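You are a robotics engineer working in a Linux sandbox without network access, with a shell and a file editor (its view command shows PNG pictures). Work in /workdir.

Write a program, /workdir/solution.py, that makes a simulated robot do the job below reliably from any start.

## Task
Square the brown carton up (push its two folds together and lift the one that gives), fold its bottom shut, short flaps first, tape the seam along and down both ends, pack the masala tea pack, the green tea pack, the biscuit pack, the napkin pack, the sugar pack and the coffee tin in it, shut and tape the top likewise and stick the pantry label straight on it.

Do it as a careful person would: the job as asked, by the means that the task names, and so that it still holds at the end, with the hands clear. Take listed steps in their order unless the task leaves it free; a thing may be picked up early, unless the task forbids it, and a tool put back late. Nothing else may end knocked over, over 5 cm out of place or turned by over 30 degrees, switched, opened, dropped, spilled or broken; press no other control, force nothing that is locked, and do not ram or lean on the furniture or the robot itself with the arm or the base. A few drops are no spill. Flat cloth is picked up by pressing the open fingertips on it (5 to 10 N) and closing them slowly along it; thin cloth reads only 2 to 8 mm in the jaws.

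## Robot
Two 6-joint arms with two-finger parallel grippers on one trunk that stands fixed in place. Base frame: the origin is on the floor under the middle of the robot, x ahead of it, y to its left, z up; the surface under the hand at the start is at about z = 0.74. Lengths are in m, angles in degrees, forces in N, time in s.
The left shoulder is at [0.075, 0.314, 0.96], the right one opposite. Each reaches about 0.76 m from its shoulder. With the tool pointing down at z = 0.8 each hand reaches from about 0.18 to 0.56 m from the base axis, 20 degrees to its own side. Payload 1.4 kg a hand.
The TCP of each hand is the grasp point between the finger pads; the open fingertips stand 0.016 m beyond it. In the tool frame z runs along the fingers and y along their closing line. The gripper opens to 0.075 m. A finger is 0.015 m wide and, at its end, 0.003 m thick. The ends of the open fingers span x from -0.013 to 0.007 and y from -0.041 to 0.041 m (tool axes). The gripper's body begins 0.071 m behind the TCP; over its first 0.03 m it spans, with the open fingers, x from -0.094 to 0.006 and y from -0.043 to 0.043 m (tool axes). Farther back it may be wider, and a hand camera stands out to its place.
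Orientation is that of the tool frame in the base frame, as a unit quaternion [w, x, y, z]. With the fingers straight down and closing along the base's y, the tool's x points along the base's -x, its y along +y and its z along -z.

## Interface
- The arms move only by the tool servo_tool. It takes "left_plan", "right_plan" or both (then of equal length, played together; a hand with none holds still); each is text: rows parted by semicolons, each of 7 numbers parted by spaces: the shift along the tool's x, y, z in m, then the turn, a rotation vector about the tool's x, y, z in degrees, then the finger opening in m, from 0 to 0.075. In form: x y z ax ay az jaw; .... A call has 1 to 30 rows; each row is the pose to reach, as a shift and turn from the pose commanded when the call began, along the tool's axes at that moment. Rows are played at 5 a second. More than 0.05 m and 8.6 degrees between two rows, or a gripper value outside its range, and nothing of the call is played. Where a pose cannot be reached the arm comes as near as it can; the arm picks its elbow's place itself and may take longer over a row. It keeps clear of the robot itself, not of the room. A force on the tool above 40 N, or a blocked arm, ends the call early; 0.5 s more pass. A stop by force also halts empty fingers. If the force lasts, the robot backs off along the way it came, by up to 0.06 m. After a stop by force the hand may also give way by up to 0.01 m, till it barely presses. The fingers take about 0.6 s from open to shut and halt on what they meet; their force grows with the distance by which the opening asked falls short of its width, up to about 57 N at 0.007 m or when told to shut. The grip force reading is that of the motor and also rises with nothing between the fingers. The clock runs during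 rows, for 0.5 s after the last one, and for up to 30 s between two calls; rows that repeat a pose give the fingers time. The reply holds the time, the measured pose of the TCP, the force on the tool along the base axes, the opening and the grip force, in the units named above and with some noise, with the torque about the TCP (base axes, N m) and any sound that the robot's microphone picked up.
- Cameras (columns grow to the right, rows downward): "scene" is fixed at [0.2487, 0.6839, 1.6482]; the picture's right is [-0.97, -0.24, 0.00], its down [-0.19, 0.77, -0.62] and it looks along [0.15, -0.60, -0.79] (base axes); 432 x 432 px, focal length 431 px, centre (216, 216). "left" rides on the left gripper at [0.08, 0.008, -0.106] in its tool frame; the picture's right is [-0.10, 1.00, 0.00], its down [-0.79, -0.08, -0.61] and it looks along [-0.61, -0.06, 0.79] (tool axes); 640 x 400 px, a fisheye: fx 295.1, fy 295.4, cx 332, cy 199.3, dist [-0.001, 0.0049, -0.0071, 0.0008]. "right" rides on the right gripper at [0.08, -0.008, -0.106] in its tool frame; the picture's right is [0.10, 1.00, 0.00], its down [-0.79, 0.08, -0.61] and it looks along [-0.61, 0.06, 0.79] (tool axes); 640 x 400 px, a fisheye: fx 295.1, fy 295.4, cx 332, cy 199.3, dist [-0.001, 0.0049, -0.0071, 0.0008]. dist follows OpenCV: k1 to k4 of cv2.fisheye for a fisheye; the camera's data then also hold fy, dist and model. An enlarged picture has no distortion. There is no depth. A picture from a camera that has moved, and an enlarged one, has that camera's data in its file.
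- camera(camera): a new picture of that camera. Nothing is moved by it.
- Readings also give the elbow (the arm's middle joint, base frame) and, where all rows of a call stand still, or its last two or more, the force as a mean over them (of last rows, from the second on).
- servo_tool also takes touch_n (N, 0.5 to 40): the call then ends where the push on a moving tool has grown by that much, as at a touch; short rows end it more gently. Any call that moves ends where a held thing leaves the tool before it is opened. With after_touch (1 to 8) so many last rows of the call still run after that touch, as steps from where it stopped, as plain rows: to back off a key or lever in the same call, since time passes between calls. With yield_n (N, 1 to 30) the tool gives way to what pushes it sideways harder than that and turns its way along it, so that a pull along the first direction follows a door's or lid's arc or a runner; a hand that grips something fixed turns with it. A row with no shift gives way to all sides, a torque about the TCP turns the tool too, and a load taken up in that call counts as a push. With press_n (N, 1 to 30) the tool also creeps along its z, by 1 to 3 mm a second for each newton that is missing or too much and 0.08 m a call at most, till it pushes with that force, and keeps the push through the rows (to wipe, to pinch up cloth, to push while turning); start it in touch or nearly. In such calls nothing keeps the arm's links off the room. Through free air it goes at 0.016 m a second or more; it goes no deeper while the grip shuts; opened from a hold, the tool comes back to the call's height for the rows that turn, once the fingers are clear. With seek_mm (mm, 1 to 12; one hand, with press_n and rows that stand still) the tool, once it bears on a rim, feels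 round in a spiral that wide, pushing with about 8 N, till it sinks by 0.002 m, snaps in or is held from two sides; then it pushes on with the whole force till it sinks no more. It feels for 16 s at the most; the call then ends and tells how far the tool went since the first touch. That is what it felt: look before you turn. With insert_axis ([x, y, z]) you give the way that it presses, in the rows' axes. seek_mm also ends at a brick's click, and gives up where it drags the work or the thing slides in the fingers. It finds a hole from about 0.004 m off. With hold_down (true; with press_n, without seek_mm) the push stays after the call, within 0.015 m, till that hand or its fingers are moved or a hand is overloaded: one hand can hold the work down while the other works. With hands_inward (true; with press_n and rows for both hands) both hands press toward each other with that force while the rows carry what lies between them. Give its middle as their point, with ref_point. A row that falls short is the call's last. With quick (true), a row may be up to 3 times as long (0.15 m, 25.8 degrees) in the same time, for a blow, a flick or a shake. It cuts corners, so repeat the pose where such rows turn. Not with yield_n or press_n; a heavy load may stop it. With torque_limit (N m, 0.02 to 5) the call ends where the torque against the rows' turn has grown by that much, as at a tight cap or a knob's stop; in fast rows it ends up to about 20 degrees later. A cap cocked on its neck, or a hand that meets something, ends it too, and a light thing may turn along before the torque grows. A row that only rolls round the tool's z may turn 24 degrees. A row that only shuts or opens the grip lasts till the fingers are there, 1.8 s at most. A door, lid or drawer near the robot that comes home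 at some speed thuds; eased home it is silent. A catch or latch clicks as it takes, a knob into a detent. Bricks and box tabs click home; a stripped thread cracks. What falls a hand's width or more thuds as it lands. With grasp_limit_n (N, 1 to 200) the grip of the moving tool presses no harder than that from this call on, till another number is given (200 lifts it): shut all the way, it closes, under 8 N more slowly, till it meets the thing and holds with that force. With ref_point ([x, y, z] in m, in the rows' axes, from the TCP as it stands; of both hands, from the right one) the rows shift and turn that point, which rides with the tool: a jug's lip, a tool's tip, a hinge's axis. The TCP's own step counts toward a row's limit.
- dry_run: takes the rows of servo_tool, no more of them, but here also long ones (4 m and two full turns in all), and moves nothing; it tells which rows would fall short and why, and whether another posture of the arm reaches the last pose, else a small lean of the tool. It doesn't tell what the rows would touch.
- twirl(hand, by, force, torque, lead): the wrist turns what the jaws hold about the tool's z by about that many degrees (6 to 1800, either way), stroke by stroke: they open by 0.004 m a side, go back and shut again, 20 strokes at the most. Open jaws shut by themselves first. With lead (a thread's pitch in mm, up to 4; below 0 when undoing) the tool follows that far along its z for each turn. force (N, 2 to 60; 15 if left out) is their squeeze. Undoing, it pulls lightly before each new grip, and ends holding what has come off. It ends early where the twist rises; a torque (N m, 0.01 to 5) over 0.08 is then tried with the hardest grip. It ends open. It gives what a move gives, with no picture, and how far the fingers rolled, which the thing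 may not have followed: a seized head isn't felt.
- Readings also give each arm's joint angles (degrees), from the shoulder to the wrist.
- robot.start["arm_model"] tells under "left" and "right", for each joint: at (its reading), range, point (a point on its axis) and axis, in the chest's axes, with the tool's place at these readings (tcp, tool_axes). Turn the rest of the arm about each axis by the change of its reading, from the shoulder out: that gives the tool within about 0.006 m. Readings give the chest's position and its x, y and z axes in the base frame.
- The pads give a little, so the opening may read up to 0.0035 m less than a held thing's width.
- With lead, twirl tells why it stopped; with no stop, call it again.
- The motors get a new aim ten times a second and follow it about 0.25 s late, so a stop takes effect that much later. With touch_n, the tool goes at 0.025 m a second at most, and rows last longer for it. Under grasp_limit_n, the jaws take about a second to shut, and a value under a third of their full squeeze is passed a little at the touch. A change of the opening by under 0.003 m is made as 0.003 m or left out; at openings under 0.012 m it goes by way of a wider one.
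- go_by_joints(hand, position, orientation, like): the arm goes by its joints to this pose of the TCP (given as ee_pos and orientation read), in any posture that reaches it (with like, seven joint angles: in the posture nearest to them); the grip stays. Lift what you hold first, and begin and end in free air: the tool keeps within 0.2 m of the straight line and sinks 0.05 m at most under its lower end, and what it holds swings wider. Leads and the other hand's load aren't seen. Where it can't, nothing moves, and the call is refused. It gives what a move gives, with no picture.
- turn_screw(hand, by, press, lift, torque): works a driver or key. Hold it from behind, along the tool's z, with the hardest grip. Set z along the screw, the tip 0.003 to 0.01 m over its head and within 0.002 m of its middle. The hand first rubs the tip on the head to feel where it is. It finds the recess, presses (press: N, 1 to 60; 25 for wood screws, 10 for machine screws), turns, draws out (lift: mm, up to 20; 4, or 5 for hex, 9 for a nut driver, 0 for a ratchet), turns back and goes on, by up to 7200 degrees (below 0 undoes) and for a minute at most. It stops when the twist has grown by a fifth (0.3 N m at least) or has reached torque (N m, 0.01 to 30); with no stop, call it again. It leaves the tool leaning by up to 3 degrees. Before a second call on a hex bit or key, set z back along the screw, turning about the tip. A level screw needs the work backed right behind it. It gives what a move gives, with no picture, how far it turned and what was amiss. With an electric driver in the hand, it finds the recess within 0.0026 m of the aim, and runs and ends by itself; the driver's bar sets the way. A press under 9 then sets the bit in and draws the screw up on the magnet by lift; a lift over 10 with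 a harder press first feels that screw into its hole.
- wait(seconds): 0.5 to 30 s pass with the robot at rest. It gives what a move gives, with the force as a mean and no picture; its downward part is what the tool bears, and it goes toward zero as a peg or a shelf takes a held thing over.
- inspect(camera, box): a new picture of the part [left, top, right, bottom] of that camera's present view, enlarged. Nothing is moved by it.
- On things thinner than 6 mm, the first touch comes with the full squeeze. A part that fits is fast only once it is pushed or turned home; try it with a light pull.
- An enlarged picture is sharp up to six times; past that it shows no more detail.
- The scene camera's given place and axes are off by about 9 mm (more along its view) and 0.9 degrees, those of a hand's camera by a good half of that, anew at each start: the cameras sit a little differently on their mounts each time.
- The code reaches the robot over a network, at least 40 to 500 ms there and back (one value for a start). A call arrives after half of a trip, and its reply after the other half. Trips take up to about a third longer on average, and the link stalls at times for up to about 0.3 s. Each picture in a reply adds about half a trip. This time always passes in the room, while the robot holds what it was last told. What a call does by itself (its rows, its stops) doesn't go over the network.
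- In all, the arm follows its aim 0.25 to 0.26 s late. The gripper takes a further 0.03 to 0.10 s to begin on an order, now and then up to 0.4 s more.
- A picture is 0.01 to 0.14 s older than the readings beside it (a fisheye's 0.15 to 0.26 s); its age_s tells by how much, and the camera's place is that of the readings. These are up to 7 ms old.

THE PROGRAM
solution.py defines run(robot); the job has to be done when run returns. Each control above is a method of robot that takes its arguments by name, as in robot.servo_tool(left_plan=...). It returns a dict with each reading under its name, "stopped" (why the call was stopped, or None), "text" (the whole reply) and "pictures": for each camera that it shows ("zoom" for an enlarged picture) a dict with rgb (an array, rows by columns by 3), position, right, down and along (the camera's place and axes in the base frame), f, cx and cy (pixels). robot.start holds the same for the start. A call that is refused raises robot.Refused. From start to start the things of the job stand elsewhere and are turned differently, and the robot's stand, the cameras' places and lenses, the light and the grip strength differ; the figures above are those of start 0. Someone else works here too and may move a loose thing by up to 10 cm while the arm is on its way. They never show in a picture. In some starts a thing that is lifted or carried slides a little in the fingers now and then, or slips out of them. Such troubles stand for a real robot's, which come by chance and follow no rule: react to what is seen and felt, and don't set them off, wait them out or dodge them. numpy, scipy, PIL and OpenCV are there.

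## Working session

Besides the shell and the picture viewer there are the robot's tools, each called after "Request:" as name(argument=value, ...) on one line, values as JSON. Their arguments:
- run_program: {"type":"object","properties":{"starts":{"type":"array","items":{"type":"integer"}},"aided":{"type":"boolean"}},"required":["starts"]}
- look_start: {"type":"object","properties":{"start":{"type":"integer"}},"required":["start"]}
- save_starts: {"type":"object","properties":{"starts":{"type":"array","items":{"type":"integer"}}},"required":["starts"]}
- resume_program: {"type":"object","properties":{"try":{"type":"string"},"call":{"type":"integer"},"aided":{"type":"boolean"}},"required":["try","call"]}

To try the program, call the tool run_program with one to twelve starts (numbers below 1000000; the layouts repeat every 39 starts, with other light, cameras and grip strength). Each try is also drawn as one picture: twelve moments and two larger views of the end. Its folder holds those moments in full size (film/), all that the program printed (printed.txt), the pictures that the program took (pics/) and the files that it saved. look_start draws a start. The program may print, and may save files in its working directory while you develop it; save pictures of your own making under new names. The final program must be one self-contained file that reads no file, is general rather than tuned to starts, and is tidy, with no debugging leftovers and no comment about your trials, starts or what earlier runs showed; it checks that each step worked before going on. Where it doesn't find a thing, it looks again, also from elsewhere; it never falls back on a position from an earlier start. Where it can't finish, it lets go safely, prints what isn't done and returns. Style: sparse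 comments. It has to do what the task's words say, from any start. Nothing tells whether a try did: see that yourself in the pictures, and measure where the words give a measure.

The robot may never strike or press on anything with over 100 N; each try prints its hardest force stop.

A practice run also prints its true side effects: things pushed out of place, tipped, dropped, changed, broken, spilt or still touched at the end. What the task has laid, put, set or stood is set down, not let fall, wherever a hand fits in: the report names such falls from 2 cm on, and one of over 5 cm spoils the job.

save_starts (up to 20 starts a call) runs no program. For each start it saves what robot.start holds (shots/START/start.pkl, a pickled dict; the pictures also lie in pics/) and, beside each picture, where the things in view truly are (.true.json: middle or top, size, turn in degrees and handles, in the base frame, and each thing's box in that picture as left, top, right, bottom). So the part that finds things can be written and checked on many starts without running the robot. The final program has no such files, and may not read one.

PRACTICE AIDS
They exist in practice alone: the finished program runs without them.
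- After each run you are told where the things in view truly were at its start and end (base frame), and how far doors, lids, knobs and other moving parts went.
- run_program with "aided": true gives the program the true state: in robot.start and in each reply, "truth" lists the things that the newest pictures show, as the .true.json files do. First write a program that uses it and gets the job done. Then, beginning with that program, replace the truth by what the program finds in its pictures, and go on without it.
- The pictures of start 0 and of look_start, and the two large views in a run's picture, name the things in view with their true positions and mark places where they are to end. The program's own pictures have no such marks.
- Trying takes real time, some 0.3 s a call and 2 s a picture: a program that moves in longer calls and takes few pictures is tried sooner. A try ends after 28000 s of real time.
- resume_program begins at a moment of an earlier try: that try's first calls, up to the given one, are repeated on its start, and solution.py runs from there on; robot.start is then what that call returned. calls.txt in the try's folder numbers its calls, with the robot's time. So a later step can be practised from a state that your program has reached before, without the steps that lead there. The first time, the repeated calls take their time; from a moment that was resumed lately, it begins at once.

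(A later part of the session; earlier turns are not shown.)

Request:
run_program(starts=[224,225,226,231,233,234,238,243], aided=true)

```text
start 224: the program ran to its end; ended at 2562 s after 1069 calls; force stops 0; side effects: none; picture: runs/120_start224/film.png
truly, at the start (base frame, m): brown carton middle [0.347, -0.096, 0.742], turned -83.0 degrees; masala tea pack middle [0.314, 0.106, 0.76], turned 92.0 degrees; brown carton inside top [0.303, -0.101, 0.828], turned -83.0 degrees; green tea pack middle [0.288, 0.219, 0.76], turned -120.0 degrees; biscuit pack middle [0.604, -0.139, 0.755], turned 102.0 degrees; napkin pack middle [0.408, 0.18, 0.753], turned 0.0 degrees; sugar pack middle [0.505, 0.168, 0.757], turned -103.0 degrees; coffee tin middle [0.61, 0.04, 0.76], turned -60.0 degrees; pantry label middle [0.633, -0.345, 0.815], turned -90.0 degrees; brown carton back wall middle [0.367, -0.265, 0.752], turned to 178.0 degrees (shut 90.0, open 0.0); brown carton back bottom flap middle [0.274, -0.276, 0.752], turned to 0.0 degrees (shut 90.0, open 0.0); brown carton right wall middle [0.372, -0.305, 0.745], turned to 2.0 degrees (shut 90.0, open 0.0); brown carton back top flap middle [0.461, -0.254, 0.752], turned to 0.0 degrees (shut 90.0, open 0.0); brown carton right bottom flap middle [0.283, -0.315, 0.745], turned to -0.0 degrees (shut 90.0, open 0.0); brown carton front bottom flap middle [0.254, -0.107, 0.742], turned to 0.0 degrees (shut 90.0, open 0.0); brown carton left wall middle [0.343, -0.056, 0.749], turned to 2.0 degrees (shut 90.0, open 0.0)
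truly, at the end (base frame, m): brown carton middle [0.447, -0.022, 0.792], turned -86.0 degrees; pantry label middle [0.406, -0.035, 0.845], turned 5.0 degrees; red tape gun middle [0.4, -0.543, 0.769], turned 11.0 degrees; fuse carrier middle [0.293, 0.7, 0.765], turned 180.0 degrees; parts board middle [0.293, 0.7, 0.757], turned -90.0 degrees; brown carton right wall middle [0.368, -0.156, 0.792], turned to 89.3 degrees (shut 90.0, open 0.0); cover plate middle [0.453, 0.695, 0.753], turned -90.0 degrees; brown carton right top flap middle [0.365, -0.112, 0.839], turned to 89.9 degrees (shut 90.0, open 0.0); brown carton left wall middle [0.352, 0.098, 0.792], turned to 89.3 degrees (shut 90.0, open 0.0); label feeder middle [0.659, -0.345, 0.777], turned -90.0 degrees; brown carton right bottom flap middle [0.365, -0.112, 0.745], turned to 89.7 degrees (shut 90.0, open 0.0); brown carton left top flap middle [0.355, 0.055, 0.839], turned to 89.9 degrees (shut 90.0, open 0.0)
truly, parts that move: brown carton back wall turns from 90 (shut) to 0 (open) degrees: 178 at the start, 45 to 178 on the way, 90.7 at the end; brown carton back bottom flap turns from 90 (shut) to 0 (open) degrees: 0 at the start, -14.6 to 90.3 on the way, 90 at the end; brown carton right wall turns from 90 (shut) to 0 (open) degrees: 2 at the start, 2 to 135 on the way, 89.3 at the end; brown carton back top flap turns from 90 (shut) to 0 (open) degrees: 0 at the start, -10.2 to 90.3 on the way, 90 at the end; brown carton right bottom flap turns from 90 (shut) to 0 (open) degrees: -0 at the start, -0 to 146.4 on the way, 89.7 at the end; brown carton front bottom flap turns from 90 (shut) to 0 (open) degrees: 0 at the start, -0.4 to 90.3 on the way, 90 at the end; brown carton left wall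 turns from 90 (shut) to 0 (open) degrees: 2 at the start, 2 to 102.9 on the way, 89.3 at the end; brown carton right top flap turns from 90 (shut) to 0 (open) degrees: -0 at the start, -0 to 140.8 on the way, 89.9 at the end
ok end

start 225: the program ran to its end; ended at 2959 s after 1310 calls; force stops 0; side effects: none; picture: runs/120_start225/film.png
truly, at the start (base frame, m): brown carton middle [0.441, -0.059, 0.742], turned -91.0 degrees; masala tea pack middle [0.586, 0.258, 0.76], turned 46.0 degrees; brown carton inside top [0.396, -0.058, 0.828], turned -91.0 degrees; green tea pack middle [0.363, 0.173, 0.76], turned 46.0 degrees; biscuit pack middle [0.545, 0.166, 0.755], turned 174.0 degrees; napkin pack middle [0.65, 0.047, 0.753], turned 94.0 degrees; sugar pack middle [0.633, -0.135, 0.757], turned -76.0 degrees; coffee tin middle [0.455, 0.141, 0.76], turned 175.0 degrees; pantry label middle [0.725, -0.297, 0.815], turned -94.0 degrees; brown carton back bottom flap middle [0.344, -0.227, 0.752], turned to 0.0 degrees (shut 90.0, open 0.0); brown carton back wall middle [0.438, -0.229, 0.752], turned to 178.0 degrees (shut 90.0, open 0.0); brown carton right bottom flap middle [0.347, -0.267, 0.745], turned to -0.0 degrees (shut 90.0, open 0.0); brown carton right wall middle [0.437, -0.269, 0.745], turned to 2.0 degrees (shut 90.0, open 0.0); brown carton front bottom flap middle [0.347, -0.057, 0.742], turned to 0.0 degrees (shut 90.0, open 0.0); brown carton back top flap middle [0.532, -0.23, 0.752], turned to 0.0 degrees (shut 90.0, open 0.0); brown carton left bottom flap middle [0.352, -0.017, 0.749], turned to 0.0 degrees (shut 90.0, open 0.0)
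truly, at the end (base frame, m): brown carton middle [0.499, -0.024, 0.792], turned -84.0 degrees; pantry label middle [0.458, -0.031, 0.845], turned 7.0 degrees; fuse carrier middle [0.343, 0.75, 0.765], turned 180.0 degrees; parts board middle [0.343, 0.75, 0.757], turned -90.0 degrees; red tape gun middle [0.582, -0.474, 0.769], turned 14.0 degrees; brown carton right wall middle [0.425, -0.159, 0.792], turned to 89.9 degrees (shut 90.0, open 0.0); brown carton right top flap middle [0.421, -0.116, 0.839], turned to 89.9 degrees (shut 90.0, open 0.0); brown carton left wall middle [0.4, 0.094, 0.792], turned to 89.9 degrees (shut 90.0, open 0.0); cover plate middle [0.503, 0.745, 0.753], turned -90.0 degrees
truly, parts that move: brown carton back bottom flap turns from 90 (shut) to 0 (open) degrees: 0 at the start, -14.1 to 90.4 on the way, 90 at the end; brown carton back wall turns from 90 (shut) to 0 (open) degrees: 178 at the start, 45 to 178 on the way, 90.1 at the end; brown carton right bottom flap turns from 90 (shut) to 0 (open) degrees: -0 at the start, -0 to 148.4 on the way, 89.7 at the end; brown carton right wall turns from 90 (shut) to 0 (open) degrees: 2 at the start, 2 to 135 on the way, 89.9 at the end; brown carton front bottom flap turns from 90 (shut) to 0 (open) degrees: 0 at the start, -2.3 to 90.3 on the way, 90 at the end; brown carton back top flap turns from 90 (shut) to 0 (open) degrees: 0 at the start, -8.2 to 90.3 on the way, 89.9 at the end; brown carton left bottom flap turns from 90 (shut) to 0 (open) degrees: 0 at the start, 0 to 150 on the way, 89.7 at the end; brown carton left wall turns from 90 (shut) to 0 (open) degrees: 2 at the start, 2 to 104.6 on the way, 89.9 at the end
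ok end

start 226: the program ran to its end; ended at 2244 s after 1016 calls; force stops 0; side effects: none; picture: runs/120_start226/film.png
truly, at the start (base frame, m): brown carton middle [0.392, -0.094, 0.742], turned -77.0 degrees; masala tea pack middle [0.553, 0.2, 0.76], turned -38.0 degrees; brown carton inside top [0.349, -0.104, 0.828], turned -77.0 degrees; green tea pack middle [0.379, 0.141, 0.76], turned -179.0 degrees; biscuit pack middle [0.406, 0.357, 0.755], turned 144.0 degrees; napkin pack middle [0.691, 0.325, 0.753], turned 59.0 degrees; sugar pack middle [0.688, 0.161, 0.757], turned 96.0 degrees; coffee tin middle [0.629, 0.003, 0.76], turned 104.0 degrees; pantry label middle [0.811, -0.294, 0.815], turned -97.0 degrees; brown carton front bottom flap middle [0.301, -0.115, 0.742], turned to 0.0 degrees (shut 90.0, open 0.0); brown carton left bottom flap middle [0.295, -0.075, 0.749], turned to 0.0 degrees (shut 90.0, open 0.0); brown carton left wall middle [0.383, -0.055, 0.749], turned to 2.0 degrees (shut 90.0, open 0.0); brown carton back bottom flap middle [0.339, -0.28, 0.752], turned to 0.0 degrees (shut 90.0, open 0.0); brown carton back wall middle [0.43, -0.259, 0.752], turned to 178.0 degrees (shut 90.0, open 0.0); brown carton left top flap middle [0.471, -0.034, 0.749], turned to 0.0 degrees (shut 90.0, open 0.0); brown carton front top flap middle [0.483, -0.072, 0.742], turned to 0.0 degrees (shut 90.0, open 0.0)
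truly, at the end (base frame, m): brown carton middle [0.456, -0.02, 0.792], turned -86.0 degrees; pantry label middle [0.414, -0.035, 0.845], turned 5.0 degrees; brown carton right wall middle [0.379, -0.153, 0.792], turned to 89.6 degrees (shut 90.0, open 0.0); red tape gun middle [0.601, -0.498, 0.769], turned -5.0 degrees; brown carton right top flap middle [0.376, -0.11, 0.839], turned to 90.0 degrees (shut 90.0, open 0.0); brown carton left wall middle [0.359, 0.099, 0.792], turned to 89.6 degrees (shut 90.0, open 0.0); brown carton right bottom flap middle [0.376, -0.11, 0.745], turned to 89.7 degrees (shut 90.0, open 0.0); brown carton left top flap middle [0.363, 0.056, 0.839], turned to 90.0 degrees (shut 90.0, open 0.0)
truly, parts that move: brown carton front bottom flap turns from 90 (shut) to 0 (open) degrees: 0 at the start, -1.6 to 90.3 on the way, 90 at the end; brown carton left bottom flap turns from 90 (shut) to 0 (open) degrees: 0 at the start, 0 to 151.3 on the way, 89.7 at the end; brown carton left wall turns from 90 (shut) to 0 (open) degrees: 2 at the start, 2 to 135 on the way, 89.6 at the end; brown carton back bottom flap turns from 90 (shut) to 0 (open) degrees: 0 at the start, -14.7 to 90.3 on the way, 90 at the end; brown carton back wall turns from 90 (shut) to 0 (open) degrees: 178 at the start, 45 to 178 on the way, 90.4 at the end; brown carton left top flap turns from 90 (shut) to 0 (open) degrees: 0 at the start, 0 to 124.7 on the way, 90 at the end; brown carton front top flap turns from 90 (shut) to 0 (open) degrees: 0 at the start, -1.4 to 90.3 on the way, 90.2 at the end; brown carton back top flap turns from 90 (shut) to 0 (open) degrees: 0 at the start, -11.1 to 90.3 on the way, 89.9 at the end
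ok end

start 231: the program ran to its end; ended at 2519 s after 1212 calls; force stops 0; side effects: none; picture: runs/120_start231/film.png
truly, at the start (base frame, m): brown carton middle [0.483, -0.02, 0.742], turned -90.0 degrees; masala tea pack middle [0.356, 0.151, 0.76], turned -5.0 degrees; brown carton inside top [0.438, -0.02, 0.828], turned -90.0 degrees; green tea pack middle [0.492, 0.158, 0.76], turned 175.0 degrees; biscuit pack middle [0.665, -0.056, 0.755], turned -86.0 degrees; napkin pack middle [0.502, 0.371, 0.753], turned 165.0 degrees; sugar pack middle [0.639, 0.348, 0.757], turned 173.0 degrees; coffee tin middle [0.659, 0.264, 0.76], turned 151.0 degrees; pantry label middle [0.733, -0.245, 0.815], turned -90.0 degrees; brown carton back bottom flap middle [0.389, -0.19, 0.752], turned to 0.0 degrees (shut 90.0, open 0.0); brown carton front bottom flap middle [0.389, -0.02, 0.742], turned to 0.0 degrees (shut 90.0, open 0.0); brown carton right bottom flap middle [0.393, -0.23, 0.745], turned to -0.0 degrees (shut 90.0, open 0.0); brown carton left bottom flap middle [0.393, 0.02, 0.749], turned to 0.0 degrees (shut 90.0, open 0.0); brown carton back wall middle [0.483, -0.19, 0.752], turned to 178.0 degrees (shut 90.0, open 0.0); brown carton right wall middle [0.483, -0.23, 0.745], turned to 2.0 degrees (shut 90.0, open 0.0); brown carton left wall middle [0.483, 0.02, 0.749], turned to 2.0 degrees (shut 90.0, open 0.0)
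truly, at the end (base frame, m): brown carton middle [0.51, -0.018, 0.792], turned -80.0 degrees; sugar pack middle [0.484, -0.041, 0.763], turned 102.0 degrees; coffee tin middle [0.424, -0.043, 0.764], turned -178.0 degrees; pantry label middle [0.47, -0.04, 0.845], turned 10.0 degrees; red tape gun middle [0.502, -0.449, 0.769], turned 9.0 degrees; brown carton right wall middle [0.446, -0.159, 0.792], turned to 89.6 degrees (shut 90.0, open 0.0); brown carton right top flap middle [0.439, -0.116, 0.839], turned to 89.9 degrees (shut 90.0, open 0.0); fuse carrier middle [0.393, 0.8, 0.765], turned 180.0 degrees; parts board middle [0.393, 0.8, 0.757], turned -90.0 degrees; brown carton left wall middle [0.402, 0.091, 0.792], turned to 89.6 degrees (shut 90.0, open 0.0); brown carton right bottom flap middle [0.439, -0.116, 0.745], turned to 89.7 degrees (shut 90.0, open 0.0)
truly, parts that move: brown carton back bottom flap turns from 90 (shut) to 0 (open) degrees: 0 at the start, -12.5 to 90.3 on the way, 90 at the end; brown carton front bottom flap turns from 90 (shut) to 0 (open) degrees: 0 at the start, -3.3 to 90.3 on the way, 90 at the end; brown carton right bottom flap turns from 90 (shut) to 0 (open) degrees: -0 at the start, -0.1 to 145.6 on the way, 89.7 at the end; brown carton left bottom flap turns from 90 (shut) to 0 (open) degrees: 0 at the start, 0 to 150.5 on the way, 89.7 at the end; brown carton back wall turns from 90 (shut) to 0 (open) degrees: 178 at the start, 45 to 178 on the way, 90.4 at the end; brown carton right wall turns from 90 (shut) to 0 (open) degrees: 2 at the start, 2 to 135 on the way, 89.6 at the end; brown carton left wall turns from 90 (shut) to 0 (open) degrees: 2 at the start, 2 to 107.3 on the way, 89.6 at the end; brown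 carton left top flap turns from 90 (shut) to 0 (open) degrees: 0 at the start, 0 to 122.9 on the way, 89.9 at the end
ok end

start 233: the program ran to its end; ended at 2099 s after 1055 calls; force stops 0; side effects: none; picture: runs/120_start233/film.png
truly, at the start (base frame, m): brown carton middle [0.41, -0.084, 0.742], turned -95.0 degrees; masala tea pack middle [0.405, 0.176, 0.76], turned -128.0 degrees; brown carton inside top [0.365, -0.08, 0.828], turned -95.0 degrees; green tea pack middle [0.637, 0.174, 0.76], turned 19.0 degrees; biscuit pack middle [0.631, -0.157, 0.755], turned 80.0 degrees; napkin pack middle [0.307, 0.144, 0.753], turned 86.0 degrees; sugar pack middle [0.537, 0.248, 0.757], turned -176.0 degrees; coffee tin middle [0.516, 0.138, 0.76], turned 142.0 degrees; pantry label middle [0.672, -0.323, 0.815], turned -69.0 degrees; brown carton front bottom flap middle [0.316, -0.075, 0.742], turned to 0.0 degrees (shut 90.0, open 0.0); brown carton back bottom flap middle [0.301, -0.245, 0.752], turned to 0.0 degrees (shut 90.0, open 0.0); brown carton left bottom flap middle [0.324, -0.036, 0.749], turned to 0.0 degrees (shut 90.0, open 0.0); brown carton back wall middle [0.394, -0.253, 0.752], turned to 178.0 degrees (shut 90.0, open 0.0); brown carton left wall middle [0.413, -0.044, 0.749], turned to 2.0 degrees (shut 90.0, open 0.0); brown carton right bottom flap middle [0.301, -0.285, 0.745], turned to -0.0 degrees (shut 90.0, open 0.0); brown carton right wall middle [0.391, -0.293, 0.745], turned to 2.0 degrees (shut 90.0, open 0.0)
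truly, at the end (base frame, m): brown carton middle [0.281, -0.069, 0.792], turned 82.0 degrees; masala tea pack middle [0.409, -0.165, 0.767], turned 78.0 degrees; brown carton inside top [0.367, -0.081, 0.748], turned 82.0 degrees; green tea pack middle [0.638, 0.117, 0.782], turned -164.0 degrees; biscuit pack middle [0.355, -0.157, 0.762], turned -99.0 degrees; napkin pack middle [0.422, -0.055, 0.759], turned -87.0 degrees; sugar pack middle [0.305, -0.063, 0.762], turned 82.0 degrees; coffee tin middle [0.36, -0.066, 0.764], turned 29.0 degrees; pantry label middle [0.672, -0.323, 0.815], turned -69.0 degrees; brown carton front top flap middle [0.281, -0.069, 0.886], turned to 0.2 degrees (shut 90.0, open 0.0); brown carton left top flap middle [0.35, -0.206, 0.882], turned to -1.2 degrees (shut 90.0, open 0.0); brown carton right top flap middle [0.385, 0.045, 0.882], turned to 1.5 degrees (shut 90.0, open 0.0); brown carton back top flap middle [0.444, -0.087, 0.885], turned to 12.9 degrees (shut 90.0, open 0.0); brown carton left wall middle [0.35, -0.205, 0.792], turned to 88.4 degrees (shut 90.0, open 0.0); brown carton back wall middle [0.454, -0.089, 0.792], turned to 91.6 degrees (shut 90.0, open 0.0); brown carton right wall middle [0.385, 0.047, 0.792], turned to 88.4 degrees (shut 90.0, open 0.0)
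truly, parts that move: brown carton front bottom flap turns from 90 (shut) to 0 (open) degrees: 0 at the start, 0 to 90.3 on the way, 90 at the end; brown carton back bottom flap turns from 90 (shut) to 0 (open) degrees: 0 at the start, -11.9 to 90.3 on the way, 90 at the end; brown carton left bottom flap turns from 90 (shut) to 0 (open) degrees: 0 at the start, 0 to 146 on the way, 89.7 at the end; brown carton back wall turns from 90 (shut) to 0 (open) degrees: 178 at the start, 45 to 178 on the way, 91.6 at the end; brown carton left wall turns from 90 (shut) to 0 (open) degrees: 2 at the start, 2 to 104.1 on the way, 88.4 at the end; brown carton right bottom flap turns from 90 (shut) to 0 (open) degrees: -0 at the start, -0 to 145.3 on the way, 89.7 at the end; brown carton right wall turns from 90 (shut) to 0 (open) degrees: 2 at the start, 2 to 135 on the way, 88.4 at the end; brown carton right top flap turns from 90 (shut) to 0 (open) degrees: -0 at the start, -0.1 to 1.9 on the way, 1.5 at the end
FAILED tshort Failed('the left flap could not be creased')

start 234: the program ran to its end; ended at 2511 s after 1153 calls; force stops 0; side effects: none; picture: runs/120_start234/film.png
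truly, at the start (base frame, m): brown carton middle [0.363, -0.033, 0.742], turned -75.0 degrees; masala tea pack middle [0.302, 0.194, 0.76], turned -112.0 degrees; brown carton inside top [0.32, -0.045, 0.828], turned -75.0 degrees; green tea pack middle [0.532, 0.359, 0.76], turned -1.0 degrees; biscuit pack middle [0.609, 0.273, 0.755], turned -144.0 degrees; napkin pack middle [0.406, 0.368, 0.753], turned 167.0 degrees; sugar pack middle [0.639, 0.045, 0.757], turned -67.0 degrees; coffee tin middle [0.478, 0.175, 0.76], turned 41.0 degrees; pantry label middle [0.68, -0.28, 0.815], turned -96.0 degrees; brown carton front bottom flap middle [0.272, -0.058, 0.742], turned to 0.0 degrees (shut 90.0, open 0.0); brown carton left bottom flap middle [0.266, -0.018, 0.749], turned to 0.0 degrees (shut 90.0, open 0.0); brown carton left wall middle [0.353, 0.005, 0.749], turned to 2.0 degrees (shut 90.0, open 0.0); brown carton back bottom flap middle [0.316, -0.222, 0.752], turned to 0.0 degrees (shut 90.0, open 0.0); brown carton back wall middle [0.407, -0.197, 0.752], turned to 178.0 degrees (shut 90.0, open 0.0); brown carton front top flap middle [0.454, -0.009, 0.742], turned to 0.0 degrees (shut 90.0, open 0.0); brown carton left top flap middle [0.439, 0.029, 0.749], turned to 0.0 degrees (shut 90.0, open 0.0)
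truly, at the end (base frame, m): brown carton middle [0.447, -0.03, 0.792], turned -87.0 degrees; pantry label middle [0.406, -0.049, 0.845], turned 4.0 degrees; red tape gun middle [0.437, -0.416, 0.769], turned 24.0 degrees; brown carton right wall middle [0.367, -0.162, 0.792], turned to 89.7 degrees (shut 90.0, open 0.0); brown carton right top flap middle [0.365, -0.119, 0.839], turned to 90.0 degrees (shut 90.0, open 0.0); brown carton left wall middle [0.353, 0.092, 0.792], turned to 89.7 degrees (shut 90.0, open 0.0); parts board middle [0.343, 0.8, 0.757], turned -90.0 degrees; brown carton right bottom flap middle [0.365, -0.119, 0.745], turned to 89.7 degrees (shut 90.0, open 0.0); brown carton left top flap middle [0.356, 0.048, 0.839], turned to 90.0 degrees (shut 90.0, open 0.0)
truly, parts that move: brown carton front bottom flap turns from 90 (shut) to 0 (open) degrees: 0 at the start, -3.9 to 90.3 on the way, 90 at the end; brown carton left bottom flap turns from 90 (shut) to 0 (open) degrees: 0 at the start, 0 to 150 on the way, 89.7 at the end; brown carton left wall turns from 90 (shut) to 0 (open) degrees: 2 at the start, 2 to 135 on the way, 89.7 at the end; brown carton back bottom flap turns from 90 (shut) to 0 (open) degrees: 0 at the start, -13 to 90.4 on the way, 90 at the end; brown carton back wall turns from 90 (shut) to 0 (open) degrees: 178 at the start, 45 to 178 on the way, 90.3 at the end; brown carton front top flap turns from 90 (shut) to 0 (open) degrees: 0 at the start, -0.1 to 90.3 on the way, 90.2 at the end; brown carton left top flap turns from 90 (shut) to 0 (open) degrees: 0 at the start, 0 to 123.8 on the way, 90 at the end; brown carton back top flap turns from 90 (shut) to 0 (open) degrees: 0 at the start, -10 to 90.3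 on the way, 89.9 at the end
ok end

start 238: the program ran to its end; ended at 2683 s after 1193 calls; force stops 0; side effects: none; picture: runs/120_start238/film.png
truly, at the start (base frame, m): brown carton middle [0.42, -0.099, 0.742], turned -70.0 degrees; masala tea pack middle [0.657, -0.043, 0.76], turned -82.0 degrees; brown carton inside top [0.378, -0.114, 0.828], turned -70.0 degrees; green tea pack middle [0.527, 0.278, 0.76], turned -101.0 degrees; biscuit pack middle [0.684, 0.202, 0.755], turned -77.0 degrees; napkin pack middle [0.399, 0.156, 0.753], turned 115.0 degrees; sugar pack middle [0.583, 0.088, 0.757], turned -120.0 degrees; coffee tin middle [0.419, 0.261, 0.76], turned 1.0 degrees; pantry label middle [0.799, -0.334, 0.815], turned -98.0 degrees; brown carton left bottom flap middle [0.321, -0.092, 0.749], turned to 0.0 degrees (shut 90.0, open 0.0); brown carton front bottom flap middle [0.332, -0.131, 0.742], turned to 0.0 degrees (shut 90.0, open 0.0); brown carton left wall middle [0.406, -0.061, 0.749], turned to 2.0 degrees (shut 90.0, open 0.0); brown carton back bottom flap middle [0.39, -0.291, 0.752], turned to 0.0 degrees (shut 90.0, open 0.0); brown carton back wall middle [0.479, -0.258, 0.752], turned to 178.0 degrees (shut 90.0, open 0.0); fuse carrier middle [0.393, 0.7, 0.765], turned 180.0 degrees; parts board middle [0.393, 0.7, 0.757], turned -90.0 degrees
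truly, at the end (base frame, m): brown carton middle [0.495, -0.02, 0.792], turned -83.0 degrees; pantry label middle [0.449, -0.034, 0.845], turned 8.0 degrees; red tape gun middle [0.541, -0.54, 0.769], turned 6.0 degrees; brown carton right wall middle [0.424, -0.156, 0.792], turned to 90.7 degrees (shut 90.0, open 0.0); brown carton right top flap middle [0.419, -0.113, 0.839], turned to 89.9 degrees (shut 90.0, open 0.0); brown carton left wall middle [0.393, 0.096, 0.792], turned to 90.7 degrees (shut 90.0, open 0.0)
truly, parts that move: brown carton left bottom flap turns from 90 (shut) to 0 (open) degrees: 0 at the start, 0 to 149.4 on the way, 89.7 at the end; brown carton front bottom flap turns from 90 (shut) to 0 (open) degrees: 0 at the start, 0 to 90.3 on the way, 90 at the end; brown carton left wall turns from 90 (shut) to 0 (open) degrees: 2 at the start, 2 to 135 on the way, 90.7 at the end; brown carton back bottom flap turns from 90 (shut) to 0 (open) degrees: 0 at the start, -13.3 to 90.3 on the way, 90 at the end; brown carton back wall turns from 90 (shut) to 0 (open) degrees: 178 at the start, 45 to 178 on the way, 89.3 at the end; brown carton left top flap turns from 90 (shut) to 0 (open) degrees: 0 at the start, 0 to 126.2 on the way, 89.9 at the end; brown carton back top flap turns from 90 (shut) to 0 (open) degrees: 0 at the start, -8.9 to 90.3 on the way, 89.9 at the end; brown carton front top flap turns from 90 (shut) to 0 (open) degrees: 0 at the start, -0.3 to 90.3 on the way, 90.2 at the end
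ok end

start 243: the program ran to its end; ended at 2308 s after 963 calls; force stops 0; side effects: none; picture: runs/120_start243/film.png
truly, at the start (base frame, m): brown carton middle [0.267, -0.063, 0.742], turned -86.0 degrees; masala tea pack middle [0.397, 0.137, 0.76], turned -7.0 degrees; brown carton inside top [0.223, -0.067, 0.828], turned -86.0 degrees; green tea pack middle [0.26, 0.286, 0.76], turned 85.0 degrees; biscuit pack middle [0.516, 0.257, 0.755], turned -78.0 degrees; napkin pack middle [0.491, 0.026, 0.753], turned 175.0 degrees; sugar pack middle [0.391, 0.209, 0.757], turned -176.0 degrees; coffee tin middle [0.527, -0.095, 0.76], turned -60.0 degrees; pantry label middle [0.534, -0.308, 0.815], turned -85.0 degrees; brown carton back top flap middle [0.374, -0.226, 0.752], turned to 0.0 degrees (shut 90.0, open 0.0); brown carton back wall middle [0.28, -0.233, 0.752], turned to 178.0 degrees (shut 90.0, open 0.0); brown carton front top flap middle [0.361, -0.056, 0.742], turned to 0.0 degrees (shut 90.0, open 0.0); brown carton left top flap middle [0.354, -0.017, 0.749], turned to 0.0 degrees (shut 90.0, open 0.0); brown carton back bottom flap middle [0.187, -0.24, 0.752], turned to 0.0 degrees (shut 90.0, open 0.0); brown carton left wall middle [0.264, -0.023, 0.749], turned to 2.0 degrees (shut 90.0, open 0.0); label feeder middle [0.56, -0.306, 0.777], turned -85.0 degrees
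truly, at the end (base frame, m): brown carton middle [0.458, -0.018, 0.792], turned -85.0 degrees; pantry label middle [0.333, -0.048, 0.845], turned 5.0 degrees; red tape gun middle [0.447, -0.538, 0.769], turned 33.0 degrees; label feeder middle [0.56, -0.306, 0.777], turned -85.0 degrees; brown carton right wall middle [0.383, -0.153, 0.792], turned to 89.2 degrees (shut 90.0, open 0.0); brown carton right top flap middle [0.379, -0.11, 0.839], turned to 89.9 degrees (shut 90.0, open 0.0); brown carton left wall middle [0.361, 0.1, 0.792], turned to 89.2 degrees (shut 90.0, open 0.0); brown carton right bottom flap middle [0.379, -0.11, 0.745], turned to 89.7 degrees (shut 90.0, open 0.0); brown carton left top flap middle [0.365, 0.057, 0.839], turned to 89.9 degrees (shut 90.0, open 0.0)
truly, parts that move: brown carton back top flap turns from 90 (shut) to 0 (open) degrees: 0 at the start, -10.2 to 90.3 on the way, 90.1 at the end; brown carton back wall turns from 90 (shut) to 0 (open) degrees: 178 at the start, 45 to 178 on the way, 90.8 at the end; brown carton front top flap turns from 90 (shut) to 0 (open) degrees: 0 at the start, -0.2 to 90.3 on the way, 90 at the end; brown carton left top flap turns from 90 (shut) to 0 (open) degrees: 0 at the start, -0.3 to 124.2 on the way, 89.9 at the end; brown carton back bottom flap turns from 90 (shut) to 0 (open) degrees: 0 at the start, -13.2 to 90.3 on the way, 90 at the end; brown carton left wall turns from 90 (shut) to 0 (open) degrees: 2 at the start, 2 to 135 on the way, 89.2 at the end; brown carton left bottom flap turns from 90 (shut) to 0 (open) degrees: 0 at the start, 0 to 148.9 on the way, 89.7 at the end; brown carton front bottom flap turns from 90 (shut) to 0 (open) degrees: 0 at the start, 0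 to 90.3 on the way, 90 at the end
ok end
```

```bash
cd /workdir; sed -n '/\[upright/,$p' runs/120_start233/log.txt | cut -c1-210; grep -h "Trying\|STOP" runs/120_*/log.txt | cut -c1-200
```

```text
[upright call 587 t=1194 real 726]
t1219 c596 see_carton q0.91 at [0.332, 0.007, 0.792] yaw -6.6 err [-3, 6, 1] 0.4 skew 0.0/1.6 [0, 0, 0, 0] lb=90 
t1230 c599 see_good mas True err [-5, 1] -1.1 
t1238 c604 pick mas left (30, -0.021, 0) True w 0.0462 inhand [-27, -4, 28] believed [-23, 0, 25] 
  low [ 0.001 -0.    -0.   ] l F[1, 0, 0] w0.0455 M [0.335, 0.001, 0.794] rv [124, -8, 123] th 88 bb=90 fb=90 lb=90 rb=90 
  set [ 0.    -0.009 -0.002] in[21, -82] h2 yaw2 tilt6 l F[1, 0, 1] w0.0455 M [0.335, -0.0, 0.792] rv [124, -8, 124] th 88 bb=90 fb=90 lb=90 
t1256 c614 stow mas True mas in[22, -82] h-1 yaw2 tilt0 
  low [ 0.     0.    -0.001] l F[-1, 1, 2] w0.0 M [0.335, -0.0, 0.792] rv [124, -8, 124] th 88 bb=90 fb=90 lb=90 
  pushed [-0.004 -0.001  0.   ] in[56, -81] h-1 yaw1 tilt0 l F[-3, 1, -2] w0.0 M [0.338, -0.002, 0.792] rv [124, -7, 124] th 88 bb=90 fb=90 lb=90 
t1282 c629 see_carton q0.87 at [0.331, 0.003, 0.792] yaw -7.4 err [-6, 5, 1] -1.2 skew 0.0/1.6 [0, 0, 0, 0] fb=90 
t1294 c633 see_good gre True err [-6, 10] 2.1 
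t1302 c637 pick gre left (30, -0.021, 0) True w 0.0462 inhand [-25, -11, 27] believed [-22, 0, 25] 
STOP c638 ['w', 'stow', 'travel'] stopped in row 7 (left hand): the held thing left the tool; the commanded pose is now the measured one [[12, 46, 62, 30, 91, 35]]
  BLOCKED 0.42 [ 0.039 -0.006  0.062] l F[2, 10, 25] w0.0 M [0.26, -0.078, 0.792] rv [125, -6, 125] th 88 bt=25 fb=90 rb=90 
  BLOCKED 0.42 [ 0.039 -0.006  0.063] l F[1, 5, 24] w0.0 M [0.26, -0.078, 0.792] rv [125, -6, 125] th 88 bb=90 bt=26 fb=90 rb=90 
  BLOCKED 0.42 [ 0.04  -0.008  0.062] l F[-3, 11, 24] w0.0 M [0.26, -0.079, 0.792] rv [125, -6, 125] th 88 bt=25 fb=90 rb=90 
  BLOCKED 0.42 [ 0.037 -0.009  0.062] l F[2, 9, 25] w0.0 M [0.26, -0.079, 0.792] rv [125, -6, 125] th 88 bb=90 bt=28 fb=90 rb=90 
  BLOCKED 0.42 [ 0.039 -0.017  0.062] l F[0, 7, 22] w0.0 M [0.261, -0.087, 0.792] rv [124, -7, 124] th 88 bb=90 bt=27 fb=90 rb=90 
  BLOCKED 0.42 [ 0.038 -0.019  0.065] l F[-1, 2, 22] w0.0 M [0.261, -0.087, 0.792] rv [124, -7, 124] th 88 bb=90 bt=28 fb=90 rb=90 
t1328 c671 stow gre True mas unseen | gre in[353, 242] h14 yaw52 tilt90 
  BLOCKED 0.42 [ 0.014 -0.012  0.024] l F[3, 3, 10] w0.0 M [0.249, -0.089, 0.792] rv [-127, 0, -127] th 88 bt=27 fb=90 rb=90 
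  BLOCKED 0.42 [ 0.014 -0.014  0.023] l F[1, 3, 11] w0.0 M [0.249, -0.089, 0.792] rv [-127, 0, -127] th 88 bt=26 fb=90 rb=90 
  BLOCKED 0.42 [ 0.014 -0.015  0.025] l F[6, 1, 9] w0.0 M [0.249, -0.089, 0.792] rv [-127, 0, -127] th 88 bt=27 fb=90 rb=90 
t1352 c694 see_carton q0.75 at [0.25, -0.078, 0.792] yaw -0.6 err [-26, 1, 1] 0.7 skew 0.0/1.6 [0, 0, 0, 0] bt=13 fb=90 
  low [0.    0.001 0.001] l F[0, 0, 1] w0.0 M [0.276, -0.078, 0.792] rv [127, -2, 127] th 88 bb=90 fb=90 lb=90 
  pushed [ 0.006  0.    -0.001] in[360, 197] h14 yaw46 tilt90 l F[0, 0, 1] w0.0 M [0.276, -0.078, 0.793] rv [127, -2, 127] th 88 bb=90 fb=90 lb=90 
STOP c705 ['see_carton', 'overview', 'travel'] right hand out of reach, : row 15 (row 15: the arm would meet the other arm; short by 0.021 m and 2.0 degrees) [[63, -10, 71, 73, 100, 32]]
t1386 c709 see_carton q0.88 at [0.262, -0.066, 0.792] yaw 8.3 err [-14, 13, 1] 9.6 skew 0.0/1.6 [0, 0, 0, 0] bt=13 fb=90 rb=90 
t1418 c718 see_carton q0.87 at [0.342, 0.005, 0.792] yaw -17.0 err [-2, 5, 1] -1.0 skew 0.0/1.6 [0, 0, 0, 0] bt=13 fb=90 lb=90 
t1450 c728 see_carton q0.85 at [0.331, 0.007, 0.792] yaw 0.8 err [-2, 1, 0] 1.7 skew 0.0/1.6 [0, 0, 0, 0] bt=13 lb=90 rb=90 
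t1459 c731 see_good bis True err [-9, 10] 1.4 
t1467 c735 pick bis left (30, -0.021, 0) True w 0.038 inhand [-32, -7, 29] believed [-23, 0, 24] 
  low [ 0.002 -0.002  0.004] l F[1, -1, 0] w0.038 M [0.334, -0.001, 0.793] rv [127, -1, 127] th 88 bb=90 bt=13 lb=90 rb=90 
  set [-0.   -0.01  0.  ] in[-4, -81] h1 yaw-2 tilt2 l F[0, 1, 1] w0.038 M [0.334, -0.008, 0.793] rv [127, -1, 127] th 88 bb=90 bt=13 lb=90 rb=90 
t1488 c746 stow bis True mas unseen | gre in[306, 117] h14 yaw44 tilt90 | bis in[-4, -80] h-1 yaw-2 tilt0 
t1497 c750 see_carton q0.88 at [0.325, -0.007, 0.792] yaw 5.2 err [-9, 1, 1] 5.6 skew 0.0/1.6 [0, 0, 0, 0] bt=13 fb=90 
t1527 c759 see_carton q0.87 at [0.336, 0.006, 0.792] yaw -10.8 err [-4, 6, 1] -1.1 skew 0.0/1.6 [0, 0, 0, 0] bt=13 lb=90 
t1556 c769 see_carton q0.88 at [0.327, 0.01, 0.792] yaw 1.6 err [-6, 4, 1] 2.7 skew 0.0/1.6 [0, 0, 0, 0] bt=13 rb=90 
t1568 c772 see_good nap True err [-7, 1] 1.4 
t1576 c776 pick nap left (-1, 0.026, 0) True w 0.0436 inhand [21, -4, 14] believed [23, 0, 14] 
  low [ 0.001  0.    -0.001] l F[2, -2, -1] w0.0436 M [0.333, 0.006, 0.792] rv [127, -2, 127] th 88 bb=90 bt=13 rb=90 
  set [ 0.     0.001 -0.003] in[16, 29] h5 yaw-2 tilt11 l F[0, 0, 0] w0.0436 M [0.333, 0.006, 0.792] rv [127, -2, 127] th 88 bb=90 bt=13 rb=90 
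t1597 c786 stow nap True mas unseen | gre in[307, 101] h14 yaw43 tilt90 | bis in[-6, -79] h-1 yaw-4 tilt0 | nap in[17, 28] h-2 yaw-2 tilt4 
  low [-0.001  0.001 -0.001] l F[-1, 1, 1] w0.0 M [0.333, 0.006, 0.792] rv [127, -2, 127] th 88 bb=90 bt=13 rb=90 
  pushed [-0.004 -0.    -0.003] in[53, 29] h-2 yaw8 tilt4 l F[3, -4, -2] w0.0 M [0.333, 0.006, 0.792] rv [127, -2, 127] th 88 bb=90 bt=13 rb=90 
t1617 c799 see_carton q0.85 at [0.325, 0.01, 0.792] yaw 3.2 err [-9, 4, 1] 4.4 skew 0.0/1.6 [0, 0, 0, 0] bt=13 lb=90 
t1645 c809 see_carton q0.84 at [0.337, 0.012, 0.792] yaw -8.2 err [-3, 7, 0] -0.0 skew 0.0/1.6 [0, 0, 0, 0] bt=13 lb=90 rb=90 
t1675 c819 see_carton q0.85 at [0.328, 0.008, 0.792] yaw 0.6 err [-7, 2, 0] 2.8 skew 0.0/1.6 [0, 0, 0, 0] bt=13 lb=90 rb=90 
t1687 c822 see_good sug True err [-5, 7] 2.1 
t1696 c828 pick sug left (0, 0.0, 0) True w 0.0413 inhand [-8, -8, 13] believed [-3, 0, 12] 
t1704 c833 put sug True [0.53, 0.26, 0.757] err [-5, 5] 2.0 
t1705 c835 see_good sug True err [-5, 8] 1.8 
t1714 c840 pick sug left (-1, 0.011, 0) True w 0.0413 inhand [12, -8, 11] believed [8, 0, 10] 
  low [ 0.001 -0.003  0.003] l F[1, 0, 0] w0.0413 M [0.335, 0.006, 0.792] rv [126, -2, 126] th 88 bt=13 lb=90 rb=90 
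  set [ 0.002 -0.004  0.002] in[-26, 12] h4 yaw-1 tilt0 l F[-1, 3, 1] w0.0413 M [0.335, 0.006, 0.793] rv [126, -2, 126] th 88 bt=13 lb=90 rb=90 
t1734 c851 stow sug True mas unseen | gre in[304, 106] h14 yaw44 tilt90 | bis in[-6, -78] h-1 yaw-4 tilt0 | nap in[53, 30] h-2 yaw8 tilt4 | sug in[-27, 12] h-3 yaw-1 tilt3 
  low [ 0.001 -0.001  0.003] l F[0, -1, 1] w0.0 M [0.335, 0.006, 0.792] rv [126, -2, 126] th 88 bt=13 lb=90 rb=90 
  pushed [ 0.009 -0.     0.002] in[-65, 11] h-3 yaw-3 tilt3 l F[1, 0, 0] w0.0 M [0.333, 0.006, 0.793] rv [126, -2, 127] th 88 bt=13 lb=90 rb=90 
t1753 c864 see_carton q0.85 at [0.324, 0.011, 0.792] yaw -0.4 err [-10, 4, 0] 1.4 skew 0.0/1.6 [0, 0, 0, 0] bt=13 lb=90 rb=90 
t1763 c868 see_good cof True err [-1, 8] -0.0 
t1772 c873 pick cof left (-2, 0, 0) True w 0.0475 inhand [-1, -8, 14] believed [-3, 0, 13] 
  low [-0.    -0.001  0.002] l F[-1, 2, 0] w0.0475 M [0.333, 0.006, 0.793] rv [126, -2, 127] th 88 bt=13 lb=90 rb=90 
  set [-0.     0.    -0.001] in[-12, 12] h3 yaw-56 tilt5 l F[1, -1, 0] w0.0475 M [0.333, 0.006, 0.793] rv [126, -2, 127] th 88 bt=13 lb=90 rb=90 
t1788 c881 stow cof True mas unseen | gre in[306, 112] h14 yaw-74 tilt90 | bis in[-3, -79] h-1 yaw-1 tilt0 | nap in[52, 32] h-2 yaw10 tilt4 | sug in[-65, 8] h-3 yaw-1 tilt3 | cof in[-9, 13] h-4 yaw-54 tilt0 
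t1795 c885 see_carton q0.84 at [0.322, 0.01, 0.792] yaw 0.4 err [-8, 3, 1] 1.0 skew 0.0/1.6 [0, 0, 0, 0] bt=13 lb=90 
[packed call 886 t=1796 real 1083]
t1825 c897 see_carton q0.81 at [0.343, -0.025, 0.792] yaw -1.1 err [-11, 5, 0] 1.0 skew 0.0/1.6 [0, 0, 0, 0] bt=13 lb=90 
  left 2.2 0.049 l F[-2, 12, 13] w0.0 r F[0, -2, -2] w0.0 M [0.357, -0.036, 0.792] rv [126, -3, 126] th 88 bt=13 lb=90 rt=2 
  left 3.2 0.049 l F[-1, 11, 15] w0.0 r F[0, -4, 0] w0.0 M [0.357, -0.036, 0.792] rv [126, -3, 126] th 88 bt=13 lb=90 rt=2 
  left 4.2 0.048 l F[0, 13, 16] w0.0 r F[-1, -5, -2] w0.0 M [0.357, -0.036, 0.792] rv [126, -3, 126] th 88 bt=13 lb=90 rt=2 
  left 5.2 0.048 l F[0, 13, 18] w0.0 r F[1, -6, 0] w0.0 M [0.357, -0.036, 0.792] rv [126, -3, 126] th 88 bt=13 lb=90 rt=2 
t1853 c913 see_carton q0.76 at [0.352, -0.03, 0.792] yaw -1.6 err [-4, 6, 1] 0.8 skew 0.0/1.6 [0, 0, 24, 0] bt=13 rb=90 
  left 2.2 0.048 l F[-3, 11, 13] w0.0 r F[-1, -3, 0] w0.0 M [0.36, -0.044, 0.791] rv [125, -4, 126] th 88 bb=90 bt=13 rt=2 
  left 3.2 0.047 l F[-1, 11, 15] w0.0 r F[1, -6, 0] w0.0 M [0.36, -0.044, 0.791] rv [125, -4, 126] th 88 bb=90 bt=13 rt=2 
  left 4.2 0.047 l F[-1, 12, 16] w0.0 r F[-1, -5, 1] w0.0 M [0.36, -0.044, 0.791] rv [125, -4, 126] th 88 bb=90 bt=13 rt=2 
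  left 5.2 0.046 l F[0, 11, 19] w0.0 r F[0, -7, -1] w0.0 M [0.36, -0.044, 0.791] rv [125, -4, 126] th 88 bb=90 bt=13 rt=2 
t1878 c929 see_carton q0.74 at [0.357, -0.038, 0.792] yaw -4.5 err [-3, 6, 1] -1.0 skew 0.0/1.6 [0, 0, 24, 0] bt=13 rb=90 
  left 2.2 0.047 l F[-2, 12, 12] w0.0 r F[0, -4, 2] w0.0 M [0.361, -0.052, 0.791] rv [125, -5, 125] th 88 bb=90 bt=13 rt=2 
  left 3.2 0.047 l F[-3, 15, 13] w0.0 r F[0, -6, -1] w0.0 M [0.361, -0.052, 0.791] rv [125, -5, 125] th 88 bb=90 bt=13 rt=2 
  left 4.2 0.047 l F[1, 11, 18] w0.0 r F[0, -6, 0] w0.0 M [0.361, -0.052, 0.791] rv [125, -5, 125] th 88 bb=90 bt=13 rt=2 
  left 5.2 0.046 l F[2, 8, 19] w0.0 r F[-1, -6, -1] w0.0 M [0.361, -0.052, 0.791] rv [125, -5, 125] th 88 bb=90 bt=13 rt=2 
t1904 c945 see_carton q0.74 at [0.359, -0.046, 0.792] yaw -3.4 err [-1, 5, 1] 0.9 skew 0.0/1.6 [0, 0, 24, 0] bt=13 rb=90 
Trying again to fold the short top flaps: the left flap could not be creased.
t1918 c951 see_carton q0.75 at [0.356, -0.043, 0.792] yaw -3.3 err [-4, 9, 1] 1.0 skew 0.0/1.6 [0, 0, 24, 0] bt=13 rb=90 
  left 2.2 0.048 l F[-3, 13, 11] w0.0 r F[-1, -3, -1] w0.0 M [0.362, -0.055, 0.791] rv [125, -5, 125] th 88 bt=13 rt=2 
  left 3.2 0.048 l F[-1, 12, 14] w0.0 r F[0, -5, -1] w0.0 M [0.362, -0.055, 0.791] rv [125, -5, 125] th 88 bt=13 rt=2 
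  left 4.2 0.048 l F[0, 10, 16] w0.0 r F[2, -7, -2] w0.0 M [0.362, -0.055, 0.791] rv [125, -5, 125] th 88 bt=13 rt=2 
  left 5.2 0.047 l F[0, 13, 16] w0.0 r F[1, -7, 0] w0.0 M [0.362, -0.055, 0.791] rv [125, -5, 125] th 88 bt=13 rt=2 
t1944 c967 see_carton q0.73 at [0.361, -0.049, 0.792] yaw -4.3 err [-1, 5, 1] 0.5 skew 0.0/1.6 [0, 0, 24, 0] bt=13 rb=90 
  left 2.2 0.047 l F[-1, 11, 10] w0.0 r F[0, -4, 0] w0.0 M [0.364, -0.063, 0.791] rv [124, -6, 124] th 88 bt=13 rt=2 
  left 3.2 0.047 l F[1, 6, 14] w0.0 r F[0, -5, 0] w0.0 M [0.363, -0.063, 0.791] rv [124, -6, 124] th 88 bt=13 rt=2 
  left 4.2 0.047 l F[-1, 12, 15] w0.0 r F[0, -6, 0] w0.0 M [0.363, -0.063, 0.791] rv [124, -6, 124] th 88 bt=13 rt=2 
  left 5.2 0.046 l F[-1, 13, 17] w0.0 r F[-1, -8, -1] w0.0 M [0.363, -0.063, 0.791] rv [124, -6, 124] th 88 bt=13 rt=2 
t1970 c983 see_carton q0.74 at [0.363, -0.056, 0.792] yaw -4.4 err [0, 6, 1] 0.8 skew 0.0/1.6 [0, 0, 24, 0] bt=13 rb=90 
  left 2.2 0.048 l F[-3, 13, 11] w0.0 r F[-1, -3, 0] w0.0 M [0.365, -0.069, 0.791] rv [124, -6, 124] th 88 bt=13 rt=2 
  left 3.2 0.047 l F[0, 9, 14] w0.0 r F[1, -5, 1] w0.0 M [0.365, -0.069, 0.791] rv [124, -6, 124] th 88 bt=13 rt=2 
  left 4.2 0.047 l F[0, 11, 14] w0.0 r F[0, -5, -2] w0.0 M [0.365, -0.069, 0.791] rv [124, -6, 124] th 88 bt=13 rt=2 
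  left 5.2 0.047 l F[0, 13, 15] w0.0 r F[-1, -6, 0] w0.0 M [0.365, -0.069, 0.791] rv [124, -6, 124] th 88 bt=13 rt=2 
t1996 c999 see_carton q0.76 at [0.364, -0.065, 0.792] yaw -4.6 err [0, 4, 1] 1.1 skew 0.0/1.6 [0, 0, 24, 0] bt=13 rb=90 
Trying again to fold the short top flaps: the left flap could not be creased.
t2010 c1005 see_carton q0.75 at [0.349, -0.059, 0.792] yaw -5.7 err [-16, 10, 1] -0.1 skew 0.0/1.6 [0, 0, 24, 0] bt=13 lb=90 
  left 2.2 0.050 l F[-1, 11, 10] w0.0 r F[0, -3, 0] w0.0 M [0.37, -0.072, 0.792] rv [123, -8, 123] th 88 bb=90 lb=90 rt=2 
  left 3.2 0.049 l F[0, 10, 14] w0.0 r F[-1, -5, 0] w0.0 M [0.37, -0.072, 0.792] rv [123, -8, 123] th 88 bb=90 lb=90 rt=2 
  left 4.2 0.049 l F[-1, 13, 15] w0.0 r F[0, -6, 0] w0.0 M [0.37, -0.072, 0.792] rv [123, -8, 123] th 88 bb=90 lb=90 rt=2 
  left 5.2 0.048 l F[0, 14, 16] w0.0 r F[0, -9, -1] w0.0 M [0.37, -0.072, 0.792] rv [123, -8, 123] th 88 bb=90 lb=90 rt=2 
t2041 c1022 see_carton q0.81 at [0.371, -0.065, 0.792] yaw -8.6 err [2, 7, 1] -1.1 skew 0.0/1.6 [0, 0, 24, 0] bt=13 
  left 2.2 0.047 l F[1, 13, 8] w0.0 r F[-1, -6, 2] w0.0 M [0.367, -0.075, 0.791] rv [123, -8, 123] th 88 bt=13 rt=2 
  left 3.2 0.046 l F[1, 13, 10] w0.0 r F[0, -6, 0] w0.0 M [0.367, -0.076, 0.791] rv [123, -8, 123] th 88 bt=13 rt=2 
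  left 4.2 0.045 l F[0, 15, 11] w0.0 r F[0, -7, -1] w0.0 M [0.367, -0.076, 0.791] rv [123, -8, 123] th 88 bt=13 rt=2 
  left 5.2 0.045 l F[2, 14, 14] w0.0 r F[0, -6, 1] w0.0 M [0.367, -0.076, 0.791] rv [123, -8, 123] th 88 bt=13 rt=2 
t2072 c1039 see_carton q0.75 at [0.366, -0.07, 0.792] yaw -6.5 err [-1, 6, 1] 1.3 skew 0.0/1.6 [0, 0, 24, 0] bt=13 rb=90 
  left 2.2 0.049 l F[-2, 13, 10] w0.0 r F[1, -4, -1] w0.0 M [0.368, -0.079, 0.791] rv [123, -9, 123] th 88 bt=13 rt=2 
  left 3.2 0.049 l F[-1, 13, 12] w0.0 r F[0, -4, 1] w0.0 M [0.368, -0.079, 0.791] rv [123, -9, 123] th 88 bt=13 rt=2 
  left 4.2 0.048 l F[-1, 13, 14] w0.0 r F[0, -5, 0] w0.0 M [0.368, -0.079, 0.791] rv [123, -9, 123] th 88 bt=13 rt=2 
  left 5.2 0.048 l F[-2, 13, 16] w0.0 r F[-2, -6, 0] w0.0 M [0.368, -0.079, 0.791] rv [123, -9, 123] th 88 bt=13 rt=2 
t2099 c1055 see_carton q0.72 at [0.35, -0.068, 0.792] yaw -2.8 err [-17, 11, 1] 5.2 skew 0.0/1.6 [0, 0, 24, 0] bt=13 
[('attempt', 'return step(rig, scene)'), ('fold_top_short', "fold_pair(rig, scene, {'left': ('left', DOUBLED), 'right': ("), ('fold_pair', "raise Failed(f'the {jobs[hand][0]} flap could not be creased")] Failed
STOP c549 ['pack_good', 'w', 'pick'] stopped in row 4 (left hand): the held thing left the tool; the commanded pose is now the measured one [[-2, 4, 140, 10, 75, -28]]
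STOP c593 ['tape_once', 'put_gun', 'travel'] stopped in row 24 (right hand): the held thing left the tool; the commanded pose is now the measured one [[-21, 32, 57, 54, 75, 65]]
Trying again to tape the bottom from the other end: the tape gun was held up.
STOP c1066 ['tape_end', 'tape_once', 'travel'] stopped in row 21 (right hand): the held thing left the tool; the commanded pose is now the measured one [[-25, -18, 134, -7, 58, 16]]
STOP c128 ['attempt', 'make_room', 'slide_sheet'] right hand out of reach, : row 14 (row 14: the arm would meet the robot's body; short by 0.008 m and 0.0 degrees) [[42, 28, 124, 8, 92, 7], [18, 15, 1
STOP c939 ['fold_top_short', 'trap_right_flap', 'crease_flap'] stopped in row 2 (left hand): the arm was blocked (hand on something outside); the commanded pose is now the measured one [[30, 26, 110, 
STOP c187 ['carry', 'w', 'pick'] stopped in row 4 (right hand): the held thing left the tool; the commanded pose is now the measured one [[9, 64, 47, 54, 85, 109]]
STOP c214 ['carry', 'w', 'pick'] stopped in row 4 (right hand): the held thing left the tool; the commanded pose is now the measured one [[12, 70, 37, 63, 95, 112]]
STOP c638 ['w', 'stow', 'travel'] stopped in row 7 (left hand): the held thing left the tool; the commanded pose is now the measured one [[12, 46, 62, 30, 91, 35]]
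STOP c705 ['see_carton', 'overview', 'travel'] right hand out of reach, : row 15 (row 15: the arm would meet the other arm; short by 0.021 m and 2.0 degrees) [[63, -10, 71, 73, 100, 32]]
Trying again to fold the short top flaps: the left flap could not be creased.
Trying again to fold the short top flaps: the left flap could not be creased.
STOP c175 ['w', 'put', 'travel'] stopped in row 3 (left hand): the held thing left the tool; the commanded pose is now the measured one [[11, 53, 69, 30, 61, -41]]
STOP c176 ['look_round', 'rest', 'travel'] stopped in row 1 (left hand): the held thing left the tool; the commanded pose is now the measured one [[10, 52, 70, 30, 61, -41]]
STOP c687 ['pack_good', 'w', 'pick'] stopped in row 4 (left hand): the held thing left the tool; the commanded pose is now the measured one [[13, 57, 55, 68, 89, 106]]
STOP c696 ['w', 'stow', 'travel'] stopped in row 10 (left hand): the held thing left the tool; the commanded pose is now the measured one [[19, 49, 57, 62, 98, 72]]
STOP c757 ['pack_good', 'w', 'pick'] stopped in row 4 (left hand): the held thing left the tool; the commanded pose is now the measured one [[7, 52, 64, 66, 90, 7]]
```

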